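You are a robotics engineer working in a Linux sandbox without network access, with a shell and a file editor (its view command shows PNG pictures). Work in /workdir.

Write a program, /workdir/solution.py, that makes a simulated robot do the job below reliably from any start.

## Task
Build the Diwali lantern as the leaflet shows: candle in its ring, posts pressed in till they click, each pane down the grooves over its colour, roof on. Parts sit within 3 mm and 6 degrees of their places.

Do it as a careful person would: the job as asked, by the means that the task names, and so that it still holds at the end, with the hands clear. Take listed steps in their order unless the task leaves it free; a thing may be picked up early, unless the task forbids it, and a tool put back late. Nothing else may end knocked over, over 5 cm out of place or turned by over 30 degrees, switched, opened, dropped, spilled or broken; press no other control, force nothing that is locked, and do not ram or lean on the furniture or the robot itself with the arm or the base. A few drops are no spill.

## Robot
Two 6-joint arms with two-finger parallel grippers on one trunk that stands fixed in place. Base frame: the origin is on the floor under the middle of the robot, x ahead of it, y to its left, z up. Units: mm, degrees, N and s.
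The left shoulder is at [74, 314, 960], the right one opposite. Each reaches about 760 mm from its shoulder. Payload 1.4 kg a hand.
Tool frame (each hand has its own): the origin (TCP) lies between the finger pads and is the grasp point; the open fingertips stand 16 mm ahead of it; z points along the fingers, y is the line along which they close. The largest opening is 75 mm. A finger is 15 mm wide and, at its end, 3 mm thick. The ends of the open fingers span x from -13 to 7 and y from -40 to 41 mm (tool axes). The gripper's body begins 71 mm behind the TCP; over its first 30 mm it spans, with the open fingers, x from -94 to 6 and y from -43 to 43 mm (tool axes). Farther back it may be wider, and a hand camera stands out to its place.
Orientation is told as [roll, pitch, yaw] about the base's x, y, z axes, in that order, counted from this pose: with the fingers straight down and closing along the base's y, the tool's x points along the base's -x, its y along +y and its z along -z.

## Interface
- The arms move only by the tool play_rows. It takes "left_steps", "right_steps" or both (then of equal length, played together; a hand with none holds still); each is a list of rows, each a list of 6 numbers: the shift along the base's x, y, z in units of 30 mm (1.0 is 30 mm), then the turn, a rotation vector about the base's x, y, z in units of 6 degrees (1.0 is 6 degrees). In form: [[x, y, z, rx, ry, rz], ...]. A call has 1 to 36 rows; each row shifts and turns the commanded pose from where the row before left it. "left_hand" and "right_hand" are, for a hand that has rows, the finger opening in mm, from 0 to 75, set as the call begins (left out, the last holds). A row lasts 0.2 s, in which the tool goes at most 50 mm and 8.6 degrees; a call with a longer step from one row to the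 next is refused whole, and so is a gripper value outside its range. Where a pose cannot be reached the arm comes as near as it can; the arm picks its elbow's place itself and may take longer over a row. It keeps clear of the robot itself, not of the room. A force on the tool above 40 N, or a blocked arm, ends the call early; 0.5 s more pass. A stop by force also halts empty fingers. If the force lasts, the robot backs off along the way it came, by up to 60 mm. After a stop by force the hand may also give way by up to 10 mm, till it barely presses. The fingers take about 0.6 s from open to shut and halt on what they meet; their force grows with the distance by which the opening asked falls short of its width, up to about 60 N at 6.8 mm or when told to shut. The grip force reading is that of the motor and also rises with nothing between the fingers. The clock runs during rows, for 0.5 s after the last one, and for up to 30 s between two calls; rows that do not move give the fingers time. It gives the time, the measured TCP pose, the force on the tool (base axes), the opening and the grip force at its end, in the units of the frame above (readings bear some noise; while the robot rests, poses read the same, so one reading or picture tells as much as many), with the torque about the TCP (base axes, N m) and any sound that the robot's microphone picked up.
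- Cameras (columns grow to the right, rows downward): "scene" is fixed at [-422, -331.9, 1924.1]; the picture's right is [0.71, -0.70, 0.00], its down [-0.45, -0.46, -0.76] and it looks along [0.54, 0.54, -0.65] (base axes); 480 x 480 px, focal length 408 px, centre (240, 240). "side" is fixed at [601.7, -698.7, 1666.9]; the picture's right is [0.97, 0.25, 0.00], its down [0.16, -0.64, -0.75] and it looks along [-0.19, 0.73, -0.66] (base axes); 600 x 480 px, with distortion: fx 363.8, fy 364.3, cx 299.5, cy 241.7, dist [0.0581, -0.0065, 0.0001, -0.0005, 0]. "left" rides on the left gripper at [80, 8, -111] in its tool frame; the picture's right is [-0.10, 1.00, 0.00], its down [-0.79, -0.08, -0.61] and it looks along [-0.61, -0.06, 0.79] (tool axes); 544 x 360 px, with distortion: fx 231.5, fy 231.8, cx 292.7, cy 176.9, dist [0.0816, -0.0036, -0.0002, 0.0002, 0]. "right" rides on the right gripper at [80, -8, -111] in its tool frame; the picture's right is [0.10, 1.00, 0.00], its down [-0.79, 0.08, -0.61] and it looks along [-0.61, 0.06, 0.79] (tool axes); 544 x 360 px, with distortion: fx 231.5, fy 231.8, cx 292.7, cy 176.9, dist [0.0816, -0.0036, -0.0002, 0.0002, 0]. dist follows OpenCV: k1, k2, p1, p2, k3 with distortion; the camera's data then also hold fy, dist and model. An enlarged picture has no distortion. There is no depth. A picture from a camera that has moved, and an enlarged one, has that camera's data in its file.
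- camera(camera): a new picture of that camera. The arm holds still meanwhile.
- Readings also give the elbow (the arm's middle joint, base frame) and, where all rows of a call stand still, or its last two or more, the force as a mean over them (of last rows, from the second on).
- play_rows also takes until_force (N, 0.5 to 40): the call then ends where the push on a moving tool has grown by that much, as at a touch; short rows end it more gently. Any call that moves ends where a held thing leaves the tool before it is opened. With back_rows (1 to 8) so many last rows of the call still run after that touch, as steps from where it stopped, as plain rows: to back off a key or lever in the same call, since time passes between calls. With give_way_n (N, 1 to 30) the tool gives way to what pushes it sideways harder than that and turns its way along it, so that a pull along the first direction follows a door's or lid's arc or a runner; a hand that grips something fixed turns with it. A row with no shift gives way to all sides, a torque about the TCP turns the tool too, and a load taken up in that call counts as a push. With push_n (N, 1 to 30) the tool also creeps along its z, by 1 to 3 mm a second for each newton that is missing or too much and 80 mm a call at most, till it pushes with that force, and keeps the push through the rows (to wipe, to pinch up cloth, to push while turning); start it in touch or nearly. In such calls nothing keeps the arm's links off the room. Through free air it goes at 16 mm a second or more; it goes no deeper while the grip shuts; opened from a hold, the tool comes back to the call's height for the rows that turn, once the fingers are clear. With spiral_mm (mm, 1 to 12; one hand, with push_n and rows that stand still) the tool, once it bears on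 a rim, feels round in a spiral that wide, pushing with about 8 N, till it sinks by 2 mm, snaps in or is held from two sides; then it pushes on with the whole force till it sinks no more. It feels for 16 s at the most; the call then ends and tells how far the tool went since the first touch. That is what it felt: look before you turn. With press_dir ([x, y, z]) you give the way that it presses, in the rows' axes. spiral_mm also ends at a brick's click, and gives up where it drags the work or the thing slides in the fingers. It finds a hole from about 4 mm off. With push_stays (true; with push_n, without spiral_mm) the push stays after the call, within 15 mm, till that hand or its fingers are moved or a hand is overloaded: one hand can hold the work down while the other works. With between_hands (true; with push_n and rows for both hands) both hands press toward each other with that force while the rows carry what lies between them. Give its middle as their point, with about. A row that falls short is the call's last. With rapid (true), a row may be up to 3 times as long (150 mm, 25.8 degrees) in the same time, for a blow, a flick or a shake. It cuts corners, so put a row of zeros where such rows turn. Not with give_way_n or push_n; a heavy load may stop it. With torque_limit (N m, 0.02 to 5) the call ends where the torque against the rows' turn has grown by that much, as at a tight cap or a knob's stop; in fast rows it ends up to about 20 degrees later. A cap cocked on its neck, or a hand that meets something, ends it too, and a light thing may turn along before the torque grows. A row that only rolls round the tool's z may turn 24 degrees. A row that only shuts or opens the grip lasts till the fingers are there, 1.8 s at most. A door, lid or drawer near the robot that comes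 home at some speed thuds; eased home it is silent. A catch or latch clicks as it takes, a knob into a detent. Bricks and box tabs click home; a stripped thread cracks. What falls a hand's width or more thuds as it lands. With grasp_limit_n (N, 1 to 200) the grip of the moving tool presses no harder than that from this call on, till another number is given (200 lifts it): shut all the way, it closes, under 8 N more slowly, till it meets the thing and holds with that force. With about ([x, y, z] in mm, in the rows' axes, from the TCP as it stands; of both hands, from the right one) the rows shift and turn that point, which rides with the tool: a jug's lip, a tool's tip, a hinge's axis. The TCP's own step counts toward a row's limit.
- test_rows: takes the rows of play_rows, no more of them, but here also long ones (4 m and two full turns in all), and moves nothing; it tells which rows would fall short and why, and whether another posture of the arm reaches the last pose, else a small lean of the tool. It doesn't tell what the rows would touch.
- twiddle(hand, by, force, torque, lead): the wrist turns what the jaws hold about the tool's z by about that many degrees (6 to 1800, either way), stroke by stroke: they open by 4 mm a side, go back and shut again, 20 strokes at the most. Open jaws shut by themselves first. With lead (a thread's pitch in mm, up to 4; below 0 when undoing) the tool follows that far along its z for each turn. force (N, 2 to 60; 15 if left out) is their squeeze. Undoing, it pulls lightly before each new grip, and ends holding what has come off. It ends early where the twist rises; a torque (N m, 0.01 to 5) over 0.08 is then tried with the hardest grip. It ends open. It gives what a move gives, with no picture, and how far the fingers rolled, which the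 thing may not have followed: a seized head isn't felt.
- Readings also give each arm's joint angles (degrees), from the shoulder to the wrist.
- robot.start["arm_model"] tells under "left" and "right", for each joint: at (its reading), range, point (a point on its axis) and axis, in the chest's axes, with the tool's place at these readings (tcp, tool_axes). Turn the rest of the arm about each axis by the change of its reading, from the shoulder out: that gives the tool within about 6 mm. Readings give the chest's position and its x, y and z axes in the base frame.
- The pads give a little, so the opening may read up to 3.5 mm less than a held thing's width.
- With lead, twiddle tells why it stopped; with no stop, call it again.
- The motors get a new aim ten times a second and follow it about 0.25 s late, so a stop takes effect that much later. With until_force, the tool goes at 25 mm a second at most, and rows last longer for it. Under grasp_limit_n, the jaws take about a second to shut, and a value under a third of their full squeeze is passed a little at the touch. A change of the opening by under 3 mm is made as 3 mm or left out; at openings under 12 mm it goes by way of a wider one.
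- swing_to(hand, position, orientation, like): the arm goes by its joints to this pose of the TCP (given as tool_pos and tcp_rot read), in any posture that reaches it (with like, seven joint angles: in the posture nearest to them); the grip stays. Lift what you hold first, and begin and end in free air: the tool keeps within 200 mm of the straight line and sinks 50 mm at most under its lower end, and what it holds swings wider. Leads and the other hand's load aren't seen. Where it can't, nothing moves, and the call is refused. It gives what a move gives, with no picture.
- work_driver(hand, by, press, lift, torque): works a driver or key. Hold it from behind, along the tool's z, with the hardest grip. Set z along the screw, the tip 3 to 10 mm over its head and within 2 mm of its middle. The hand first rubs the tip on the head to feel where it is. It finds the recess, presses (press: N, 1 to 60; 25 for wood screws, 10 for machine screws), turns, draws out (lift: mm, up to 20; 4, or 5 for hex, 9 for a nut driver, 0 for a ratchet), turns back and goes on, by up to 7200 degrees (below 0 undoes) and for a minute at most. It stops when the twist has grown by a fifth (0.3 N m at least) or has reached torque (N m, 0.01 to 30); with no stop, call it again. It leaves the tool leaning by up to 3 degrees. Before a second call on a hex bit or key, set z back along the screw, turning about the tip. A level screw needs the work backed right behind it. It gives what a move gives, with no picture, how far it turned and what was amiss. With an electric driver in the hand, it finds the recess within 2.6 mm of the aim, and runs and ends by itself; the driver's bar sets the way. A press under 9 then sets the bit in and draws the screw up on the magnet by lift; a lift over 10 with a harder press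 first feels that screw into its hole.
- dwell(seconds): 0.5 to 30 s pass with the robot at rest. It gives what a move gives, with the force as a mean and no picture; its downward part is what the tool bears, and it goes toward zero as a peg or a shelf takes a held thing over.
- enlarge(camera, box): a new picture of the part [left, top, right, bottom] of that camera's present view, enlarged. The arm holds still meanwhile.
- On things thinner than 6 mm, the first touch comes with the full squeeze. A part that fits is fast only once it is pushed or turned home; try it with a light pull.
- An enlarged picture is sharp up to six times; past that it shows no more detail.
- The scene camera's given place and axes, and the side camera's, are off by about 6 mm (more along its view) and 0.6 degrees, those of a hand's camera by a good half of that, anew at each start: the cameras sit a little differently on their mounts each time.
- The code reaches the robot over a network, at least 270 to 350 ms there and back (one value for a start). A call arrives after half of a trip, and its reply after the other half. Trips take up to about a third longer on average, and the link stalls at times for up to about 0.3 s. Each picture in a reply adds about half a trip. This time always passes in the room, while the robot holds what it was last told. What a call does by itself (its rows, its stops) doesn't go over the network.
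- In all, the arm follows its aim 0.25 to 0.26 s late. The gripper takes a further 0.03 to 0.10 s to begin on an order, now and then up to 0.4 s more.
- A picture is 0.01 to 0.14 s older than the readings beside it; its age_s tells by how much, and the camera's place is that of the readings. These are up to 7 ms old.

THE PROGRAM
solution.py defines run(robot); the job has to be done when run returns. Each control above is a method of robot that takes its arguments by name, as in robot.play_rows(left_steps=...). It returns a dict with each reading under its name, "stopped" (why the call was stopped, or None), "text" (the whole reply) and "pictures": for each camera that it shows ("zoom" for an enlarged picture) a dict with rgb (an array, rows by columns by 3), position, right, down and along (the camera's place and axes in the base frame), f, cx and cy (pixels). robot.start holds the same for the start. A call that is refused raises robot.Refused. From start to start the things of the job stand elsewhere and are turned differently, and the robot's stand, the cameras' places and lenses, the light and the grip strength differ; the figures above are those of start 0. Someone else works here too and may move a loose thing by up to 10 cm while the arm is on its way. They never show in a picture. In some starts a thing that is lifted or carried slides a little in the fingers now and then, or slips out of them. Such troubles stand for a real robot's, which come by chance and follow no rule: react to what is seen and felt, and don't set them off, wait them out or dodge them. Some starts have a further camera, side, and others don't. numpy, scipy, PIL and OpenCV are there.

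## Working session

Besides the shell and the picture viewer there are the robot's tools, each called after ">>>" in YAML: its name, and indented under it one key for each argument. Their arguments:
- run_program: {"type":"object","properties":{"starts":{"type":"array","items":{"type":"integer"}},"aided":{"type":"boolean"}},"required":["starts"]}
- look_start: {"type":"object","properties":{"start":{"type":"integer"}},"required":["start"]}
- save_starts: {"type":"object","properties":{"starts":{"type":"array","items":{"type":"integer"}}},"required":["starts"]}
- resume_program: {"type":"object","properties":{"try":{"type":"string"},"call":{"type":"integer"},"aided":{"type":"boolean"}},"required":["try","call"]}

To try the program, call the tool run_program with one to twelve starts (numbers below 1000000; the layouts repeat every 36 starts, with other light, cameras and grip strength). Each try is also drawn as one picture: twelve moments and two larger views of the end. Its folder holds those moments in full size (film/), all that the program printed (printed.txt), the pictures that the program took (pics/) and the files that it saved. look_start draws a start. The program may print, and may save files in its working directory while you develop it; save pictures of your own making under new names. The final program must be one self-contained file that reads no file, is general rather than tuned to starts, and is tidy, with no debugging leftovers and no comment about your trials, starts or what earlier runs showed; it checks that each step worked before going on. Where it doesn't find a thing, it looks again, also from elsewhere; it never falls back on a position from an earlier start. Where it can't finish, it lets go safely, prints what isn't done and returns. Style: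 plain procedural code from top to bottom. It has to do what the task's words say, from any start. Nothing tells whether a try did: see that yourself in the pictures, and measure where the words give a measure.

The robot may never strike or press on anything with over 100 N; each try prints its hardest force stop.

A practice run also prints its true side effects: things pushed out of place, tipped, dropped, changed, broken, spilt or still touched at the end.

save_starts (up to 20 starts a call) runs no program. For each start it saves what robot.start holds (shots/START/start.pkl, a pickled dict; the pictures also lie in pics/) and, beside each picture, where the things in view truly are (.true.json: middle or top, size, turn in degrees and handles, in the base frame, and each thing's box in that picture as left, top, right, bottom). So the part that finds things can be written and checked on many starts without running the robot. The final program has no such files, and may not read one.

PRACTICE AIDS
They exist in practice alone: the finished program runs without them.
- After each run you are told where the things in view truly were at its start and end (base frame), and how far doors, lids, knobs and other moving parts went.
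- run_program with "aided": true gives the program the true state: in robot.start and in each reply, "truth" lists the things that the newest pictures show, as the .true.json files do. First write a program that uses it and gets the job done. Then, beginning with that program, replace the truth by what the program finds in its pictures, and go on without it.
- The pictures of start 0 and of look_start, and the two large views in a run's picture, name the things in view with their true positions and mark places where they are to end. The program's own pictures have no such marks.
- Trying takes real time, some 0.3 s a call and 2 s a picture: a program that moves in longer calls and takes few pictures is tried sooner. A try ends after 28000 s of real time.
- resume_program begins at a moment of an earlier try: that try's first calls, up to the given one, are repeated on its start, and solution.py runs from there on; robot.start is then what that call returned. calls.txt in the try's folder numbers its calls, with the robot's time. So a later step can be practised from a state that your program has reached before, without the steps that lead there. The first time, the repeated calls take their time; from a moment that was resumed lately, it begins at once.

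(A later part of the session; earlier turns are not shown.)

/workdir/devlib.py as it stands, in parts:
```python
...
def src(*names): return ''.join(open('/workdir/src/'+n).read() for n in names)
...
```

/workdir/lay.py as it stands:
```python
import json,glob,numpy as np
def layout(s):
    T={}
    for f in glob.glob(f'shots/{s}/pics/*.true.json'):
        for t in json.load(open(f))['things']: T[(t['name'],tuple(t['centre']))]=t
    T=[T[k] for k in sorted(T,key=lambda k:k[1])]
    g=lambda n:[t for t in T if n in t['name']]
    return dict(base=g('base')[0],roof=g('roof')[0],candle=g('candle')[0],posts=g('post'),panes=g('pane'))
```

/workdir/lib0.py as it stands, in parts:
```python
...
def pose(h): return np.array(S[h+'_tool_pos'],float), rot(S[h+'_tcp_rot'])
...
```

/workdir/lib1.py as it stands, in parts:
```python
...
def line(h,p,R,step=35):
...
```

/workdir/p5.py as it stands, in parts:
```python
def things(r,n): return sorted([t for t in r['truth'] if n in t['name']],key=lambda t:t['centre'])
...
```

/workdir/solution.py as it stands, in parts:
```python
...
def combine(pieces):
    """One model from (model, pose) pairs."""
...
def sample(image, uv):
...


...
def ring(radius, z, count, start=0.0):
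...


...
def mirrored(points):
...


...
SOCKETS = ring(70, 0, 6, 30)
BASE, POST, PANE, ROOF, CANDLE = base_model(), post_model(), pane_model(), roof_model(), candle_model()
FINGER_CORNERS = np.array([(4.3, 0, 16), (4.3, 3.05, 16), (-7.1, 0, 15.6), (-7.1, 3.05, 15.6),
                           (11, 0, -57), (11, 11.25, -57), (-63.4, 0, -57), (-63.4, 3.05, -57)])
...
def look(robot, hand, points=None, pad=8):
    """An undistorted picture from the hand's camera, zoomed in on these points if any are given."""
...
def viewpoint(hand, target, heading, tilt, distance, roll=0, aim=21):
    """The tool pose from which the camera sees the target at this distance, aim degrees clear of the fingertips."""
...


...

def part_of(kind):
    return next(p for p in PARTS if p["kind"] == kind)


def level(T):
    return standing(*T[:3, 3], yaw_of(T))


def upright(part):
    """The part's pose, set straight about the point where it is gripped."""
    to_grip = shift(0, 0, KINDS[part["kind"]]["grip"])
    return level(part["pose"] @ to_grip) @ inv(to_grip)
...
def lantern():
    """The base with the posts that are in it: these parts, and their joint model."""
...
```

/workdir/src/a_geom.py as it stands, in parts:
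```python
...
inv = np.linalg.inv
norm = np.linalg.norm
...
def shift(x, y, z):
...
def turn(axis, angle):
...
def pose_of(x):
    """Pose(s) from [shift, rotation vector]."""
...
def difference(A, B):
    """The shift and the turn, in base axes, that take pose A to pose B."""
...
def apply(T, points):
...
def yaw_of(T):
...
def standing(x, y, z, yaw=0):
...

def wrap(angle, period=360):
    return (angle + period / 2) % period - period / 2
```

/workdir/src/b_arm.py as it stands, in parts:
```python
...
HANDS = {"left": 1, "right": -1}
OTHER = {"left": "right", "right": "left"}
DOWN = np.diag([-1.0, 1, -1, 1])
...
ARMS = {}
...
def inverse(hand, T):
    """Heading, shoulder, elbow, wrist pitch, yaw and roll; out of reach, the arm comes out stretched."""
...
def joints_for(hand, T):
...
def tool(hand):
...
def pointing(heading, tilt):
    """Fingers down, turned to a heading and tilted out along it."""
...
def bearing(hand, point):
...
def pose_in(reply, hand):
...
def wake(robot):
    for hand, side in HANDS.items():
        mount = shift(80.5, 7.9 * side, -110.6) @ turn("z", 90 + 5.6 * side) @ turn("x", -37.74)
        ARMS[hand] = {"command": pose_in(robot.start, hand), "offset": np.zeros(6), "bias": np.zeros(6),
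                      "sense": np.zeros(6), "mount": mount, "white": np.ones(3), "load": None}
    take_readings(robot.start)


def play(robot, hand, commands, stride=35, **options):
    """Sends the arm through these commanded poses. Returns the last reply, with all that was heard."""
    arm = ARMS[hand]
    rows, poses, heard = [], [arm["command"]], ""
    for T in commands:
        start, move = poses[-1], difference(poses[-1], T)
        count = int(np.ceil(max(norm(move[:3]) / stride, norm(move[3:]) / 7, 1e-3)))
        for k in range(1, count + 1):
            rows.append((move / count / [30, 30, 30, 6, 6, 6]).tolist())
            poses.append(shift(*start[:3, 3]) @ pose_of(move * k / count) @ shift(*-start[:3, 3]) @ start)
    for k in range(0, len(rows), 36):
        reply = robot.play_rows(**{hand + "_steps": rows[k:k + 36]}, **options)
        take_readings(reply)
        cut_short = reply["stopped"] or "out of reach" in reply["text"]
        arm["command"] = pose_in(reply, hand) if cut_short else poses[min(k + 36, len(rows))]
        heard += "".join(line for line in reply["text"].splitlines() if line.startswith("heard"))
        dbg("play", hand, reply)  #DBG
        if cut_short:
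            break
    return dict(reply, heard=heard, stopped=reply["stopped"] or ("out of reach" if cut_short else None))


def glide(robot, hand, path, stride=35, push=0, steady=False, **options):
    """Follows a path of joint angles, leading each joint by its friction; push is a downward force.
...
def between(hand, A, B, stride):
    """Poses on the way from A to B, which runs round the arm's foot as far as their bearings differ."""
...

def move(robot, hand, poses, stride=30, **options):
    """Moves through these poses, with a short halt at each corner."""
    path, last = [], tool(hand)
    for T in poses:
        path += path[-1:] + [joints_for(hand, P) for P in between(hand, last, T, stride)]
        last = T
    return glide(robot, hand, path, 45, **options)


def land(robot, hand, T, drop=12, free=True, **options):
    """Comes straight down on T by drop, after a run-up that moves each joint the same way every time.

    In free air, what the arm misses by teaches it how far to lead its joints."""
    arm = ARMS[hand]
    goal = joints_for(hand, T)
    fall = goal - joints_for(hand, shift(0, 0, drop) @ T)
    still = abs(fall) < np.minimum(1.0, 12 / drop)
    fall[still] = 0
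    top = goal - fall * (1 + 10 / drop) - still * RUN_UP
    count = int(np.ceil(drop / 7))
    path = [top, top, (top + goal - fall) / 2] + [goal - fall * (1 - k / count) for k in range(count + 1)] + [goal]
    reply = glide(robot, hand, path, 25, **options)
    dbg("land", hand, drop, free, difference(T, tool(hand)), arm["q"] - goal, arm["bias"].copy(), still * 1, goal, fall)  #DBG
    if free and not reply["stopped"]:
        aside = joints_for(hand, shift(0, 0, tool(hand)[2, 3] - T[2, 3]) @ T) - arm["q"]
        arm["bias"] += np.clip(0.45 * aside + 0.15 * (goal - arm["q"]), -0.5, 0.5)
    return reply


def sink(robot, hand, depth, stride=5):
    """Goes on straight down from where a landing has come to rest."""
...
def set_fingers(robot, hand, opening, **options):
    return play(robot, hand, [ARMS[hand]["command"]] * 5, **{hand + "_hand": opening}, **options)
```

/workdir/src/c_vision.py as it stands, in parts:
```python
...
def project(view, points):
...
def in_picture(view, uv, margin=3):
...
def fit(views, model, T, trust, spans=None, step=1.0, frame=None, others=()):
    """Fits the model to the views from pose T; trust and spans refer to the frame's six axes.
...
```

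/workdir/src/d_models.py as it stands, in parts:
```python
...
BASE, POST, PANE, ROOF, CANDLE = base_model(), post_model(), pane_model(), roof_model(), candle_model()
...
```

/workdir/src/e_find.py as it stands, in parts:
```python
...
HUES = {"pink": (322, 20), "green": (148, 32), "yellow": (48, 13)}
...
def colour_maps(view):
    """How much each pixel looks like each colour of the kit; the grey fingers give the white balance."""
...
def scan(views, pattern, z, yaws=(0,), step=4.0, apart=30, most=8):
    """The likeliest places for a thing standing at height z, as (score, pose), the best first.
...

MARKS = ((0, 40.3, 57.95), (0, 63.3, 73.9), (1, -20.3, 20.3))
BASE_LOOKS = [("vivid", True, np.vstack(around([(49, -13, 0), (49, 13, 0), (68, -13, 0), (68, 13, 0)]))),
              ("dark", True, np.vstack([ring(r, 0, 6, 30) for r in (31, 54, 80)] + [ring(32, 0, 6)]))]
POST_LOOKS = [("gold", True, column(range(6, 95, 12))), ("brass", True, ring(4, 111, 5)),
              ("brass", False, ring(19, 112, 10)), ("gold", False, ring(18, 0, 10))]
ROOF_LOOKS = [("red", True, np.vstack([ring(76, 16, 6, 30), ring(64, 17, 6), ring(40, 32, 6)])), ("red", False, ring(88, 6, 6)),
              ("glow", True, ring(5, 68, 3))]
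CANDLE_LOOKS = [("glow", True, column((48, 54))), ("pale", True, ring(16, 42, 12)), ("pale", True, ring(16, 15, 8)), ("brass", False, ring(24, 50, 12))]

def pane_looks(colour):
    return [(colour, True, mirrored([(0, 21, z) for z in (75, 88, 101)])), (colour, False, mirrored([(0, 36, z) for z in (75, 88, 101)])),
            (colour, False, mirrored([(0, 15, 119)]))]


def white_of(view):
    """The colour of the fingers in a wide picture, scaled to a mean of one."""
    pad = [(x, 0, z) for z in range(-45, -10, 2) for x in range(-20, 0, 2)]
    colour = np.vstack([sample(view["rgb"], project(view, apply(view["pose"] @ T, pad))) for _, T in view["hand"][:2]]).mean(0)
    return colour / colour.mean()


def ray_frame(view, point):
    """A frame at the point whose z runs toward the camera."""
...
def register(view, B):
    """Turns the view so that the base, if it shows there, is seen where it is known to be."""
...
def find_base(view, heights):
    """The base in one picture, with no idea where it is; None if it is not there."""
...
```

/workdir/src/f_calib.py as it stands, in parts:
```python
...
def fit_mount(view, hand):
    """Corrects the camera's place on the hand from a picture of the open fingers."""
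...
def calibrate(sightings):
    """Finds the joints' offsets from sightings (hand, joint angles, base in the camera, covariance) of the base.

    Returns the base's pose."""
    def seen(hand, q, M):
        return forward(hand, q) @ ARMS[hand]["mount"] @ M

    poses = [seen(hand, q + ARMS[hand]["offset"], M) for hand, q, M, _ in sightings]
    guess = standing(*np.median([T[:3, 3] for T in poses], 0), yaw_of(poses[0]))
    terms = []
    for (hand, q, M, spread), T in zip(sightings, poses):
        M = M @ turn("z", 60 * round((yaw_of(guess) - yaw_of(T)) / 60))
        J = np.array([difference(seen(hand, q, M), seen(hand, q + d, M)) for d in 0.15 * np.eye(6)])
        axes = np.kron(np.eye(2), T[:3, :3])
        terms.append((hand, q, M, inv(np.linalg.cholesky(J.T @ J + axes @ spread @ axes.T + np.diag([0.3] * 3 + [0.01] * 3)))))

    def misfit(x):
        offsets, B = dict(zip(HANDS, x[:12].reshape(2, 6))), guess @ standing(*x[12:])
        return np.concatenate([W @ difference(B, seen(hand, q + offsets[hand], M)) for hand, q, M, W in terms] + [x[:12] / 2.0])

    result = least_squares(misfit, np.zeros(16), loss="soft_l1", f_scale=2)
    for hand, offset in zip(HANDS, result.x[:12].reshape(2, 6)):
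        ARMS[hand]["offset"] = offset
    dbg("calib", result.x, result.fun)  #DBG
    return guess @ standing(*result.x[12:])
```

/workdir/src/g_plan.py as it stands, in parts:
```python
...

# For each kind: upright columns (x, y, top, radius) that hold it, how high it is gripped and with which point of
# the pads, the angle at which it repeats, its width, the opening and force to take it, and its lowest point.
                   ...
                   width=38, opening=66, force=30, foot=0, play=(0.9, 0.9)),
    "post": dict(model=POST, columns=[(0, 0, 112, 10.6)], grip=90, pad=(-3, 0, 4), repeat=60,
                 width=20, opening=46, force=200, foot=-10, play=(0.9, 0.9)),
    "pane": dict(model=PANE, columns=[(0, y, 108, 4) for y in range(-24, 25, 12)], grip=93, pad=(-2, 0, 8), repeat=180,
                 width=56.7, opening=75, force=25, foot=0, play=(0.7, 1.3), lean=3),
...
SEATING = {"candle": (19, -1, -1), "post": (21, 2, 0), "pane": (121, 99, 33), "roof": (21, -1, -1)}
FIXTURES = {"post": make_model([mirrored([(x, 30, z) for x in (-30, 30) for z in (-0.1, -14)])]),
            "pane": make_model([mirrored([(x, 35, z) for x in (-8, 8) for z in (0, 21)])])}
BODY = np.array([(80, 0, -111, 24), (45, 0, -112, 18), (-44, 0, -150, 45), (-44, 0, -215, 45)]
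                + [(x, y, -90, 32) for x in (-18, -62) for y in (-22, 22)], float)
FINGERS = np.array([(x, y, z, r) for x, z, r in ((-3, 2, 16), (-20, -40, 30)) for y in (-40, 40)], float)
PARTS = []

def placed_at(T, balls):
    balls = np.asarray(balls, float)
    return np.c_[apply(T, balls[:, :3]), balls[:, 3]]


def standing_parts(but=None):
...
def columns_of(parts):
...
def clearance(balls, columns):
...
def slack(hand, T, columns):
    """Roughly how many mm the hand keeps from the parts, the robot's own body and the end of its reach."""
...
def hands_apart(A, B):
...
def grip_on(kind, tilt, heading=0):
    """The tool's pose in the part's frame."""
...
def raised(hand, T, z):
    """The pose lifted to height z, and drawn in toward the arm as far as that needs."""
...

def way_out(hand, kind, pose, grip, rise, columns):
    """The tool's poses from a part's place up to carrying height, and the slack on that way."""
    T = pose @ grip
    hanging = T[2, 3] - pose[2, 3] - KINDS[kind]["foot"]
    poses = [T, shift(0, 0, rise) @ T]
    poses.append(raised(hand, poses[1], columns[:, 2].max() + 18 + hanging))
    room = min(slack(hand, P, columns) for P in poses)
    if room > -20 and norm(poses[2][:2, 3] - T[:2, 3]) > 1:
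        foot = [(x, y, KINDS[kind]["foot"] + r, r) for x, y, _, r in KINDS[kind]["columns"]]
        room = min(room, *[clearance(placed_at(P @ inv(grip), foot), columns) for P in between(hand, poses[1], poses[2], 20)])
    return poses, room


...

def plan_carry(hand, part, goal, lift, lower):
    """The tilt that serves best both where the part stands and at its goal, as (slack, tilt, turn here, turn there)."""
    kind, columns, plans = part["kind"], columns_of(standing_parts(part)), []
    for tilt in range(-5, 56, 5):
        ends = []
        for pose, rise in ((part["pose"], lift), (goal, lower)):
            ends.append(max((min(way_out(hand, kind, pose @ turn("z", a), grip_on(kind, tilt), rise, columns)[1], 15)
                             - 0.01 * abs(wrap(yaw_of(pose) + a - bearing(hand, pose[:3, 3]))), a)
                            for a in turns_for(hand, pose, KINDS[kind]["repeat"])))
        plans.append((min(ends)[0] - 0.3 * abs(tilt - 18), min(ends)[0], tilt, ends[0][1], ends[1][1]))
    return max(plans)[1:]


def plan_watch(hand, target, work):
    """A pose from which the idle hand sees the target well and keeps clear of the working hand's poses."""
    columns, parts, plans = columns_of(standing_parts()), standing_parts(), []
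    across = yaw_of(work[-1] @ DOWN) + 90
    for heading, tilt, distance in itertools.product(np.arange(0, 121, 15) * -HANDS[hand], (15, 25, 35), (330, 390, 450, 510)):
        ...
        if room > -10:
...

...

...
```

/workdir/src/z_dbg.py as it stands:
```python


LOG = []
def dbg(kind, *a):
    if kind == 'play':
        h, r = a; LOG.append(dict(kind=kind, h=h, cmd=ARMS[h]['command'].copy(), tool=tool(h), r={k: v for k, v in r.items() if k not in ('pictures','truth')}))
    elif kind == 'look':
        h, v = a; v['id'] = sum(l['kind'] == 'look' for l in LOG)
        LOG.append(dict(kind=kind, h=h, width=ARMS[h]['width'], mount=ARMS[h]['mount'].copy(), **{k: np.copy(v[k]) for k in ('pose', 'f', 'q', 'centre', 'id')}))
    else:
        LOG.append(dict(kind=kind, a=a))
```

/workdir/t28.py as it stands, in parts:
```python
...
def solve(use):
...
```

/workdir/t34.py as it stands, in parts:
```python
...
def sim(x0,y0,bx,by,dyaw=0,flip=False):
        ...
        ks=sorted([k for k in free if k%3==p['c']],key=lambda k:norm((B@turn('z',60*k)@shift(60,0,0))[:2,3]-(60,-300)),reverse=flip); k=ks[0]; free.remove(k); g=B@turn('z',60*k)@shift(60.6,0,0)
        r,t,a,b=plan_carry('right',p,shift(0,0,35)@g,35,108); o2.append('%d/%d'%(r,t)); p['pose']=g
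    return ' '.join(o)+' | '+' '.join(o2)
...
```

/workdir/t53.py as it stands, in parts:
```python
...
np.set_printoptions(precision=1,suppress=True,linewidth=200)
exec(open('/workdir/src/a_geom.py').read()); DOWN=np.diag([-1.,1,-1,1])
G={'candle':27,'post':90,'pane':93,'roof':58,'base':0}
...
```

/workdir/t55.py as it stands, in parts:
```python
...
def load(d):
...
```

```bash
cd /workdir && cat > t57.py <<'E'
exec(open('t55.py').read().split("if __name__")[0])
for d in sorted(glob.glob('runs/021*')):
    W,t,G=load(d); z=apply(G,(400,0,753))[2]; t0=time.time(); print(d)
    for name,pat,zz,yaws,M in [('post',POST_LOOKS,z+14,(30,),POST),('candle',CANDLE_LOOKS,z,(0,),CANDLE),('roof',ROOF_LOOKS,z,range(0,60,15),ROOF)]+[(c,pane_looks(c),z,(0,),PANE) for c in HUES]:
        P=apply(G,[x['centre'] for x in things(t,name)])[:,:2]; F=scan(W,pat,zz,yaws,3.0 if name!='roof' else 6.0,apart=20 if name!='roof' else 60,most=len(P)+3); o=[]
        for s,T in F:
            U=[v for v in W if in_picture(v,project(v,apply(T,(0,0,50)))) and norm(v['pose'][:3,3]-T[:3,3])<600]
            T2,sh,_=fit(U,M,T,[5,5,2,.5,.5,3],[7,7,0,0,0,8*(name=='roof')],2.0)
            o.append('%.2f*%.2f/%.0f'%(s,sh,norm(P-T2[:2,3],axis=1).min()))
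        print('   ',name,*o)
    print('%.1fs'%(time.time()-t0))
E
python t57.py
```

```text
0.54/2 0.58/6 0.57/6 0.71/8 0.86/10 0.77/6 0.65/3 0.56/6 0.72/5 0.68/4 0.76/3 0.69/4
runs/021_start13
    post 0.39*0.46/2 0.38*0.43/0 0.38*0.41/1 0.35*0.51/1 0.28*0.45/1 0.27*0.47/1 0.12*0.27/16 0.12*0.26/24 0.11*0.40/11
    candle 0.82*0.49/0
    roof 0.57*0.49/1 0.15*0.12/250 0.12*0.07/296
    pink 0.88*0.20/8 0.78*0.12/5 0.39*0.13/29 0.37*0.16/30 0.37*0.10/37
    green 0.73*0.14/5 0.50*0.14/4 0.34*0.14/27 0.33*0.12/26 0.26*0.15/28
    yellow 0.80*0.16/4 0.75*0.15/10 0.41*0.14/29 0.38*0.11/39 0.36*0.16/27
4.0s
0.32/2 0.47/9 0.63/8 0.70/8 0.41/11 0.78/7 0.51/9 0.61/5 0.70/5 0.48/12 0.66/3 0.67/4
runs/021_start15
    post 0.37*0.42/0 0.36*0.40/1 0.31*0.38/1 0.30*0.37/2 0.26*0.42/0 0.26*0.39/0 0.21*0.25/41 0.20*0.23/20 0.18*0.25/26
    candle 0.75*0.39/1 0.13*0.23/8
    roof 0.71*0.43/5
    pink 0.92*0.16/5 0.76*0.12/7 0.42*0.15/16 0.37*0.15/29 0.37*0.14/29
    green 0.78*0.13/2 0.41*0.15/4 0.35*0.08/45 0.34*0.06/44 0.25*0.15/29
    yellow 0.85*0.12/8 0.72*0.18/6 0.42*0.17/30 0.41*0.15/5 0.39*0.09/32
4.2s
0.70/3 0.58/6 0.50/8 0.71/3 0.78/3 0.73/6 0.42/11 0.61/13 0.58/8 0.64/10 0.60/7 0.00/0
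runs/021_start25
    post 0.44*0.39/1 0.40*0.45/4 0.37*0.43/0 0.36*0.40/0 0.30*0.42/0 0.29*0.45/3 0.16*0.35/16 0.15*0.27/24 0.15*0.29/26
    candle 0.71*0.54/2 0.14*0.39/6
    roof 0.59*0.35/1 0.11*0.11/366
    pink 0.79*0.27/1 0.75*0.16/8 0.46*0.16/14 0.35*0.14/31 0.35*0.15/30
    green 0.78*0.17/2 0.59*0.12/8 0.37*0.18/31 0.33*0.10/32 0.29*0.10/35
    yellow 0.80*0.22/12 0.72*0.17/4 0.47*0.15/16 0.40*0.17/356 0.36*0.13/17
3.8s
0.43/7 0.52/8 0.47/9 0.00/0 0.00/0 0.72/5 0.75/1 0.74/3 0.71/3 0.00/0 0.87/6 0.00/0
runs/021_start27
    post 0.36*0.45/1 0.36*0.38/13 0.30*0.38/3 0.28*0.41/5 0.27*0.38/3 0.26*0.38/7 0.22*0.29/24 0.19*0.37/1 0.16*0.25/23
    candle 0.39*0.70/2
    roof 0.48*0.30/1 0.20*0.13/100
    pink 0.77*0.17/7 0.51*0.27/5 0.36*0.14/30 0.35*0.13/28 0.27*0.14/20
    green 0.63*0.18/7 0.36*0.22/2 0.29*0.13/32 0.27*0.13/27 0.23*0.13/26
    yellow 0.76*0.16/9 0.58*0.19/7 0.45*0.15/28 0.36*0.15/31 0.34*0.32/322
4.0s
0.63/2 0.65/5 0.54/7 0.00/0 0.87/7 0.00/0 0.62/6 0.55/8 0.52/8 0.00/0 0.00/0 0.00/0
runs/021_start29
    post 0.36*0.47/0 0.32*0.46/1 0.31*0.46/5 0.29*0.39/4 0.29*0.40/7 0.28*0.28/19 0.27*0.50/1 0.23*0.28/22 0.17*0.30/21
    candle 0.32*0.69/2
    roof 0.58*0.51/9 0.17*0.06/83 0.14*0.08/77
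    pink 0.78*0.17/10 0.40*0.24/7 0.36*0.15/35 0.30*0.18/30 0.28*0.17/16
    green 0.48*0.21/7 0.33*0.27/6 0.25*0.15/34 0.21*0.22/25 0.20*0.18/33
    yellow 0.71*0.16/8 0.64*0.27/8 0.38*0.14/33 0.37*0.14/22 0.35*0.15/24
3.8s
0.56/12 0.56/16 0.74/10 0.78/6 0.80/3 0.00/0 0.71/5 0.65/8 0.54/10 0.77/2 0.89/3 0.75/5
runs/021_start31
    post 0.36*0.45/0 0.34*0.51/0 0.32*0.56/1 0.32*0.46/0 0.31*0.43/1 0.28*0.39/15 0.27*0.38/0 0.23*0.36/13 0.16*0.30/19
    candle 0.73*0.53/1 0.10*0.09/12
    roof 0.66*0.43/1 0.13*0.08/425 0.11*0.12/143
    pink 0.82*0.15/8 0.73*0.22/3 0.40*0.13/33 0.38*0.17/15 0.35*0.16/30
    green 0.79*0.23/0 0.66*0.22/2 0.37*0.17/29 0.34*0.15/29 0.31*0.15/22
    yellow 0.83*0.17/5 0.82*0.14/3 0.51*0.14/24 0.39*0.20/377 0.38*0.15/29
4.1s
0.71/4 0.60/4 0.59/4 0.77/4 0.73/7 0.69/11 0.66/3 0.48/5 0.31/8 0.76/7 0.76/6 0.77/6
runs/021_start4
    post 0.49*0.44/1 0.45*0.50/0 0.44*0.45/1 0.43*0.42/1 0.35*0.45/1 0.32*0.45/1 0.13*0.27/14 0.12*0.35/18 0.12*0.31/18
    candle 0.78*0.50/2
    roof 0.51*0.50/3
    pink 0.79*0.14/8 0.54*0.32/3 0.38*0.15/22 0.34*0.16/30 0.33*0.15/29
    green 0.56*0.21/4 0.45*0.19/5 0.27*0.17/31 0.27*0.29/28 0.24*0.16/28
    yellow 0.80*0.23/2 0.76*0.16/6 0.46*0.16/19 0.40*0.15/26 0.36*0.16/29
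3.9s
0.62/7 0.55/14 0.47/21 0.73/1 0.79/3 0.74/6 0.56/8 0.54/12 0.47/15 0.74/9 0.90/12 0.74/5
runs/021_start8
    post 0.35*0.51/0 0.35*0.46/1 0.31*0.47/4 0.29*0.42/1 0.24*0.38/18 0.22*0.44/1 0.20*0.43/0 0.17*0.30/16 0.14*0.34/13
    candle 0.51*0.47/2 0.15*0.34/5
    roof 0.62*0.46/2 0.12*0.10/397
    pink 0.79*0.16/9 0.76*0.25/2 0.38*0.15/31 0.34*0.18/29 0.33*0.14/14
    green 0.71*0.19/9 0.65*0.16/6 0.33*0.22/28 0.32*0.14/29 0.32*0.17/28
    yellow 0.79*0.17/7 0.69*0.17/9 0.39*0.13/36 0.38*0.19/366 0.37*0.17/19
3.9s
```

```bash
cd /workdir && python - <<'E'
import pickle,glob,numpy as np
np.set_printoptions(precision=1,suppress=True,linewidth=200)
for d in sorted(glob.glob('runs/021*')):
    L=pickle.load(open(d+'/log.pkl','rb'))
    print(d[9:],' '.join('%s %.1f/%.1f(%.2f,%.2f)'%(a[0][:2],np.hypot(*a[6][:2]),a[6][2],a[4],a[5]) for a in [l['a'] for l in L if l['kind']=='seated']))
    print('   press',[l['a'][0] for l in L if l['kind']=='press' and l['a'][2]],'calib rms',[round(float(np.sqrt((l['a'][1]**2).mean())),2) for l in L if l['kind']=='calib'],[round(float(abs(l['a'][1]).max()),1) for l in L if l['kind']=='calib'],'lowered',[round(float(l['a'][1]),1) for l in L if l['kind']=='lowered'])
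E
sed -i 's/grip=90, pad=(-3, 0, 4)/grip=78, pad=(-3, 0, 4)/; s/grip=93, pad=(-2, 0, 8)/grip=82, pad=(-2, 0, 8)/; s/+ \[(x, y, -90, 32) for x in (-18, -62) for y in (-22, 22)\], float)/+ [(x, y, -90, 32) for x in (-18, -62) for y in (-22, 22)] + [(-40, y, -45, 14) for y in (-30, 30)], float)/' src/g_plan.py; sed -i 's/shift(0,0,35)@g,35,108/shift(0,0,46)@g,35,95/' t34.py; python t34.py
```

```text
start13 ca 0.4/1.7(0.68,0.87) po 0.2/0.8(0.69,0.82) po 0.3/0.2(0.61,0.66) po 0.0/0.8(0.63,0.73) po 0.1/-0.3(0.69,0.71) po 0.4/0.3(0.71,0.68) po 0.2/0.4(0.57,0.68) pa 0.0/-0.0(0.00,0.71) pa 0.2/0.5(0.57,0.68) pa 0.1/1.0(0.28,0.67) pa 0.1/0.2(0.56,0.65) pa 0.0/0.0(0.00,0.68) pa 0.0/0.0(0.00,0.66) ro 0.1/-0.1(0.79,0.69)
   press [12, 18, 12, 18, 18, 18] calib rms [0.5] [1.4] lowered [0.7, 2.5, 0.3, 3.4, 2.3, 7.8]
start15 
   press [] calib rms [0.68] [2.5] lowered []
start25 
   press [] calib rms [0.59] [2.4] lowered []
start27 ca 0.6/1.3(0.70,0.89) po 0.2/0.4(0.72,0.88) po 0.3/0.4(0.71,0.81) po 0.2/0.4(0.67,0.72) po 0.3/0.1(0.75,0.76) po 0.1/0.0(0.73,0.72) po 0.1/-0.4(0.68,0.70) pa 0.7/0.8(0.67,0.73) pa 0.7/0.5(0.44,0.70) pa 0.6/1.2(0.32,0.65) pa 0.0/-0.0(0.00,0.67) pa 0.5/1.0(0.70,0.60) pa 0.1/-1.6(0.18,0.64) ro 0.1/-2.3(0.79,0.62)
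   press [18, 18, 18, 12, 12, 12] calib rms [0.58] [1.6] lowered [0.1, 0.2, 0.3, -1.8, 1.5, -0.3]
start29 ca 0.3/1.5(0.68,0.83) po 0.2/-0.0(0.73,0.60) po 0.1/0.6(0.76,0.77) po 0.2/0.3(0.64,0.72) po 0.2/0.4(0.69,0.74) po 0.0/-0.1(0.75,0.69) po 0.1/0.2(0.58,0.71) pa 0.3/0.4(0.51,0.65) pa 0.4/0.6(0.66,0.71) pa 0.2/1.0(0.45,0.68) pa 0.5/1.3(0.73,0.59) pa 0.0/0.6(0.46,0.65) pa 0.2/1.4(0.46,0.65) ro 0.4/-0.2(0.71,0.67)
   press [18, 18, 18, 18, 12, 12] calib rms [0.6] [1.8] lowered [-0.6, -0.0, 0.7, 2.3, 2.0, 2.9]
start31 ca 0.6/1.3(0.70,0.89) po 0.2/0.5(0.71,0.85) po 0.1/0.7(0.63,0.81) po 0.3/0.7(0.69,0.79) po 0.2/0.1(0.69,0.75) po 0.1/0.5(0.69,0.72) po 0.1/0.2(0.62,0.72) pa 0.1/0.5(0.60,0.71) pa 0.1/0.6(0.70,0.70) pa 0.4/0.4(0.39,0.66) pa 0.1/-2.6(0.35,0.66) pa 0.0/1.2(0.47,0.68) pa 0.5/1.0(0.52,0.66)
   press [18, 12, 12, 24, 18, 18] calib rms [0.64] [2.1] lowered [3.1, 3.2, -1.1, 3.1, 1.1, 3.7]
start4 ca 0.7/1.0(0.70,0.88) po 0.2/0.6(0.77,0.82) po 0.1/0.2(0.75,0.69) po 0.2/0.6(0.78,0.74) po 0.1/0.5(0.69,0.76) po 0.2/0.4(0.77,0.75) po 0.1/0.4(0.68,0.75) pa 0.7/-0.2(0.23,0.68) pa 0.7/1.2(0.52,0.64) pa 0.1/0.4(0.51,0.68) pa 0.2/0.2(0.45,0.65) pa 0.0/0.0(0.00,0.62) pa 0.4/0.7(0.69,0.58) ro 0.5/-0.8(0.80,0.62)
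   press [24, 18, 18, 12, 12, 18] calib rms [0.79] [2.2] lowered [0.8, 2.5, 2.6, 2.6, 0.9, 1.8]
start8 ca 0.2/1.7(0.66,0.87) po 0.1/0.4(0.75,0.75) po 0.1/0.6(0.69,0.81) po 0.1/0.2(0.20,0.42) po 0.0/0.1(0.63,0.73) po 0.2/0.3(0.69,0.72) po 0.1/0.5(0.68,0.73) pa 0.7/-4.8(0.57,0.40) pa 0.5/1.2(0.50,0.66) pa 0.0/0.0(0.00,0.67) pa 0.4/-0.0(0.35,0.62) pa 0.2/0.7(0.49,0.66) pa 0.0/0.0(0.00,0.63) ro 1.0/-2.0(0.80,0.64)
   press [18, 12, 18, 18, 18, 12] calib rms [0.68] [1.9] lowered [5.3, 3.8, 2.2, 2.3, 0.9, 4.7]
371 -121 (340, -79) 14/30 14/20 14/20 14/20 14/20 14/20 | 6/0 11/10 14/20 14/20 14/20 14/20 0s
371 -21 (340, 0) 14/20 14/20 14/20 14/20 14/20 14/20 | 11/5 11/15 14/20 14/25 14/20 14/25 0s
371 79 (340, 44) 14/15 14/20 14/20 14/20 14/20 14/20 | 14/20 10/25 14/25 14/30 14/25 14/30 0s
421 -121 (340, -79) 14/30 14/20 14/20 14/20 14/20 14/20 | 14/5 14/20 14/20 14/20 14/20 14/20 0s
421 -21 (340, 0) 14/20 14/20 14/20 14/20 14/20 14/20 | 14/15 14/20 14/20 14/25 14/20 14/25 0s
421 79 (340, 44) 14/20 14/20 14/20 14/20 14/20 14/20 | 14/20 14/25 14/25 14/30 14/25 14/30 0s
471 -121 (386, -79) 14/35 14/25 14/25 14/20 14/20 14/20 | 14/15 14/20 14/20 14/20 14/20 14/20 0s
471 -21 (386, 0) 14/20 14/20 14/20 14/20 14/20 14/20 | 14/20 14/25 14/25 14/30 14/25 14/30 0s
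471 79 (386, 44) 14/20 14/20 14/20 14/20 14/20 14/20 | 14/20 14/35 14/35 14/35 14/30 14/35 0s
521 -121 (436, -79) 14/40 14/35 14/30 14/20 14/25 14/30 | 14/20 14/25 14/25 14/30 14/25 14/30 0s
521 -21 (436, 0) 14/30 14/25 14/20 14/20 14/20 14/25 | 14/20 14/35 14/35 14/40 14/35 14/40 0s
521 79 (436, 44) 14/25 14/20 14/20 14/20 14/20 14/20 | 14/20 14/45 14/45 13/50 14/40 13/50 0s
```

```bash
cd /workdir && cp -r src src_old1 && python - <<'E'
s=open('src/b_arm.py').read()
s=s.replace('''"white": np.ones(3), "load": None}''','''"white": np.ones(3), "load": None, "heard": ""}''')
s=s.replace('''    """Sends the arm through these commanded poses. Returns the last reply, with all that was heard."""
    arm = ARMS[hand]
    rows, poses, heard = [], [arm["command"]], ""
''','''    """Sends the arm through these commanded poses. Returns why it stopped short, or None."""
    arm = ARMS[hand]
    rows, poses = [], [arm["command"]]
''')
s=s.replace('''        cut_short = reply["stopped"] or "out of reach" in reply["text"]
        arm["command"] = pose_in(reply, hand) if cut_short else poses[min(k + 36, len(rows))]
        heard += "".join(line for line in reply["text"].splitlines() if line.startswith("heard"))
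        dbg("play", hand, reply)  #DBG
        if cut_short:
            break
    return dict(reply, heard=heard, stopped=reply["stopped"] or ("out of reach" if cut_short else None))
''','''        stopped = reply["stopped"] or ("out of reach" if "out of reach" in reply["text"] else None)
        arm["command"] = pose_in(reply, hand) if stopped else poses[min(k + 36, len(rows))]
        arm["heard"] += "".join(line for line in reply["text"].splitlines() if line.startswith("heard"))
        dbg("play", hand, reply)  #DBG
        if stopped:
            return stopped
    return None
''')
s=s.replace('''    reply = glide(robot, hand, path, 25, **options)''','''    stopped = glide(robot, hand, path, 25, **options)''')
s=s.replace('''    if free and not reply["stopped"]:''','''    if free and not stopped:''')
s=s.replace('''-0.5, 0.5)
    return reply''','''-0.5, 0.5)
    return stopped''')
s=s.replace('''    return play(robot, hand, [ARMS[hand]["command"]] * 5, **{hand + "_hand": opening}, **options)''','''    play(robot, hand, [ARMS[hand]["command"]] * 5, **{hand + "_hand": opening}, **options)''')
s=s.replace('''def move(robot, hand, poses, stride=30, **options):
    """Moves through these poses, with a short halt at each corner."""
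''','''def move(robot, hand, poses, stride=30, **options):
    """Moves through these poses, with a short halt at each corner."""
''')
open('src/b_arm.py','w').write(s)

s=open('src/e_find.py').read()
s=s.replace('''def white_of(view):''','''def lay_pattern(places, pattern):
    """The pose that lays a pattern of points best on these scored places; None if too few of them meet one."""
    scores, spots = np.array([s for s, _ in places]), np.array([T[:3, 3] for _, T in places])

    def support(T):
        return (scores * np.exp(-(norm(apply(T, pattern)[:, None] - spots, axis=2) / 11) ** 2)).max(1)

    guesses = [standing(*spot, yaw) @ shift(*-point) for spot in spots for point in pattern for yaw in range(-90, 90, 3)]
    if not guesses:
        return None
    T = max(guesses, key=lambda T: support(T).sum())
    x = least_squares(lambda x: 1 - support(T @ standing(x[0], x[1], 0, x[2])), np.zeros(3)).x
    T = T @ standing(x[0], x[1], 0, x[2])
    dbg("pattern", T, support(T))  #DBG
    return T if (support(T) > 0.09).sum() >= 5 else None


def colour_at(views, points):
    """The kit's colour that these points show most in the views."""
    return max(HUES, key=lambda colour: sum(sample(colour_maps(view)[colour], project(view, points)).sum() for view in views))


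def marks_on(views, B):
    return [colour_at(views, apply(B @ turn("z", 60 * k), mirrored([(x, 8, 0) for x in (46, 52, 68)]))) for k in range(6)]


def white_of(view):''')
s=s.replace('''def pane_looks(colour):
    return [(colour, True, mirrored([(0, 21, z) for z in (75, 88, 101)])), (colour, False, mirrored([(0, 36, z) for z in (75, 88, 101)])),
            (colour, False, mirrored([(0, 15, 119)]))]
''','''def pane_looks(colour):
    return [(colour, True, PANE_FACE), (colour, False, PANE_FACE * (1, 1.7, 1)), (colour, False, mirrored([(0, 15, 119)]))]
''')
s=s.replace('''MARKS = ((0''','''RACK = np.array([(x, y, 0) for x in (-70, 0, 70) for y in (-30, 30)], float)
ROW = np.array([(x, 0, 0) for x in range(-125, 126, 50)], float)
PANE_FACE = mirrored([(0, 21, z) for z in (75, 88, 101)])
MARKS = ((0''')
open('src/e_find.py','w').write(s)

s=open('src/f_calib.py').read()
s=s.replace('''    Returns the base's pose."""''','''    Returns the base's pose, or None if the sightings disagree."""''')
s=s.replace('''    for hand, offset in zip(HANDS, result.x[:12].reshape(2, 6)):
        ARMS[hand]["offset"] = offset
    dbg("calib", result.x, result.fun)  #DBG
''','''    dbg("calib", result.x, result.fun)  #DBG
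    if result.fun.std() > 1.4:
        return None
    for hand, offset in zip(HANDS, result.x[:12].reshape(2, 6)):
        ARMS[hand]["offset"] = offset
''')
open('src/f_calib.py','w').write(s)

s=open('src/g_plan.py').read()
a=s.index('# For each kind'); b=s.index('FIXTURES =')
s=s[:a]+'''# For each kind: upright columns (x, y, top, radius) that hold it, its lowest point, the angle at which it repeats and
# how far it may lean; how high it is gripped and with which point of the pads, its width there, the opening and force
# to take it; the heights over its seat to measure at and to feel it enter, and how exactly it has to be lined up.
KINDS = {
    "base": dict(model=BASE, columns=[(0, 0, 8, 24), (0, 0, 0, 88)], foot=-14, repeat=15, lean=0,
                 grip=0.5, pad=(1, 0, 16), width=47, opening=64, force=40),
    "candle": dict(model=CANDLE, columns=[(0, 0, 42, 19), (0, 0, 62, 5)], foot=0, repeat=15, lean=0,
                   grip=27, pad=(-2, 0, 4), width=38, opening=66, force=30, hover=19, entry=-1, play=(1.1, 1.1)),
    "post": dict(model=POST, columns=[(0, 0, 112, 10.6)], foot=-10, repeat=60, lean=0,
                 grip=78, pad=(-3, 0, 4), width=20, opening=46, force=200, hover=21, entry=2, play=(0.9, 0.9)),
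    "pane": dict(model=PANE, columns=[(0, y, 108, 4) for y in range(-24, 25, 12)], foot=0, repeat=180, lean=3,
                 grip=82, pad=(-2, 0, 8), width=56.7, opening=75, force=25, hover=121, entry=99, play=(0.7, 1.3)),
    "roof": dict(model=ROOF, columns=[(0, 0, 74, 11), (0, 0, 33, 45), (0, 0, 16, 87)], foot=0, repeat=60, lean=5,
                 grip=58, pad=(-2, 0, 7), width=21.5, opening=55, force=200, hover=21, entry=-1, play=(1, 1))}
'''+s[b:]
a=s.index('def plan_carry'); b=s.index('def plan_watch')
s=s[:a]+'''def best_turn(hand, kind, pose, grip, way, columns):
    """The turn about its own axis that leaves a part looking the same and suits the arm best, as (slack, turn)."""
    ahead = yaw_of(pose @ grip @ DOWN) - bearing(hand, pose[:3, 3])
    return max((min(way_out(hand, kind, pose @ turn("z", a), grip, way, columns)[1], 15) - 0.01 * abs(wrap(ahead + a)), a)
               for a in range(0, 360, KINDS[kind]["repeat"]) if abs(wrap(ahead + a)) < 100)


def seat_way(kind, grip):
    """The heights over its seat at which a part is let go and from which it comes down. The fingers stay above a pane's posts."""
    release = 118 - apply(grip, FINGER_CORNERS)[:, 2].min() if kind == "pane" else 0
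    return release, max(KINDS[kind]["hover"] + 20, 80)


def plan_carry(part, goal):
    """The hand, tilt and turn that serve best both where the part stands and at its goal, as (slack, hand, tilt, turn)."""
    kind, columns, plans = part["kind"], columns_of(standing_parts(part)), []
    for hand, tilt in itertools.product(HANDS, range(-5, 56, 5)):
        grip = grip_on(kind, tilt)
        here, spin = best_turn(hand, kind, upright(part), grip, (0, 35), columns)
        room = min(here, best_turn(hand, kind, goal, grip, seat_way(kind, grip), columns)[0])
        plans.append((room - 0.3 * abs(tilt - 18) + 0.04 * HANDS[hand] * part["pose"][1, 3], room, hand, tilt, spin))
    return max(plans)[1:]


'''+s[b:]
a=s.index('def way_out'); b=s.index('def best_turn')
s=s[:a]+'''def way_out(hand, kind, pose, grip, way, columns):
    """The tool's poses from a part's place, straight up between two heights, to carrying height; and the slack on that way."""
    poses = [shift(0, 0, height) @ pose @ grip for height in way]
    poses.append(raised(hand, poses[1], columns[:, 2].max() + 25 + grip[2, 3] - KINDS[kind]["foot"]))
    room = min(slack(hand, P, columns) for P in poses)
    if room > -20 and norm(poses[2][:2, 3] - poses[1][:2, 3]) > 1:
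        foot = [(x, y, KINDS[kind]["foot"] + r, r) for x, y, _, r in KINDS[kind]["columns"]]
        room = min(room, *[clearance(placed_at(P @ inv(grip), foot), columns) for P in between(hand, poses[1], poses[2], 20)])
    return poses, room


'''+s[b:]
s=s.replace('''def placed_at(T, balls):''','''def part_of(kind):
    return next(p for p in PARTS if p["kind"] == kind)


def upright(part):
    """The part's pose, set straight about the point where it is gripped."""
    to_grip = shift(0, 0, KINDS[part["kind"]]["grip"])
    return level(part["pose"] @ to_grip) @ inv(to_grip)


def placed_at(T, balls):''')
open('src/g_plan.py','w').write(s)
s=open('src/a_geom.py').read()
s=s.replace('''def wrap(angle''','''def level(T):
    return standing(*T[:3, 3], yaw_of(T))


def wrap(angle''')
open('src/a_geom.py','w').write(s)
E
cat > src/h_handle.py <<'E'
# ---------------------------------------------------------------- seeing the parts

class Trouble(Exception):
    """A step did not work. A second argument names a part that is not where it was thought to be."""


def note_pose(part, T):
    """Notes where a part is; all that is built on the base goes with it."""
    part["pose"] = T
    for other in PARTS if part["kind"] == "base" else ():
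        if other["seat"] is not None:
            other["pose"] = level(T) @ other["seat"]


def occluders(*but):
    return [(KINDS[p["kind"]]["model"], p["pose"]) for p in PARTS if p["pose"] is not None and not any(p is b for b in but)]


def extent(part, high=200):
    """Points that span the part up to a height of its own."""
    points = KINDS[part["kind"]]["model"]["samples"][:, :3]
    return apply(part["pose"], points[points[:, 2] < high])


def check_standing(robot, hand, part, span=11, spin=4):
    """Measures a standing part in a close picture; says whether it is there."""
    name, kind = part["kind"], KINDS[part["kind"]]
    view = look(robot, hand, extent(part), 20)
    others = occluders(part) + ([(FIXTURES[name], part["pose"])] if name in FIXTURES else [])
    trust, lean = [5, 5, 2, 0.7 + kind["lean"], 0.7 + kind["lean"], 3], kind["lean"]
    T, share, _ = fit([view], kind["model"], part["pose"], trust, [span, span, 3, 0, 0, spin * (name != "candle")], span / 9, others=others)
    T, share, _ = fit([view], kind["model"], T, trust, [3, 2, 2, lean * (name == "roof"), lean, 0], 1.0, T @ shift(0, 0, kind["grip"]), others)
    dbg("standing", name, view["id"], part["pose"], T, share)  #DBG
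    if share > 0.45:
        note_pose(part, T)
        part["colour"] = colour_at([view], apply(T, PANE_FACE)) if name == "pane" else None
    return share > 0.45


def check_held(robot, hand, part, view=None):
    """Measures how the part sits in the fingers. Returns the covariance, in the part's axes."""
    part["pose"] = tool(hand) @ inv(part["grip"])
    view = view or look(robot, hand, extent(part), 20)
    model, pads = KINDS[part["kind"]]["model"], standing(*apply(tool(hand), KINDS[part["kind"]]["pad"]), yaw_of(tool(hand) @ DOWN))
    fits = []
    for spans, step in (([2, 1, 4, 0, 2, 0], 1.0), ([8, 1, 32, 0, 12, 0], 1.6), ([5, 2, 12, 6, 8, 10], 2.4)):
        T = fit([view], model, part["pose"], [3, 1.5, 3, 2, 3, 2], spans, step, pads)[0]
        fits.append(fit([view], model, T, [3, 3, 3, 2, 2, 2], None, 0.6))
        dbg("held", part["kind"], view["id"], part["pose"], *fits[-1][:2])  #DBG
        if fits[-1][1] > 0.62:
            break
    T, share, spread = max(fits, key=lambda result: result[1])
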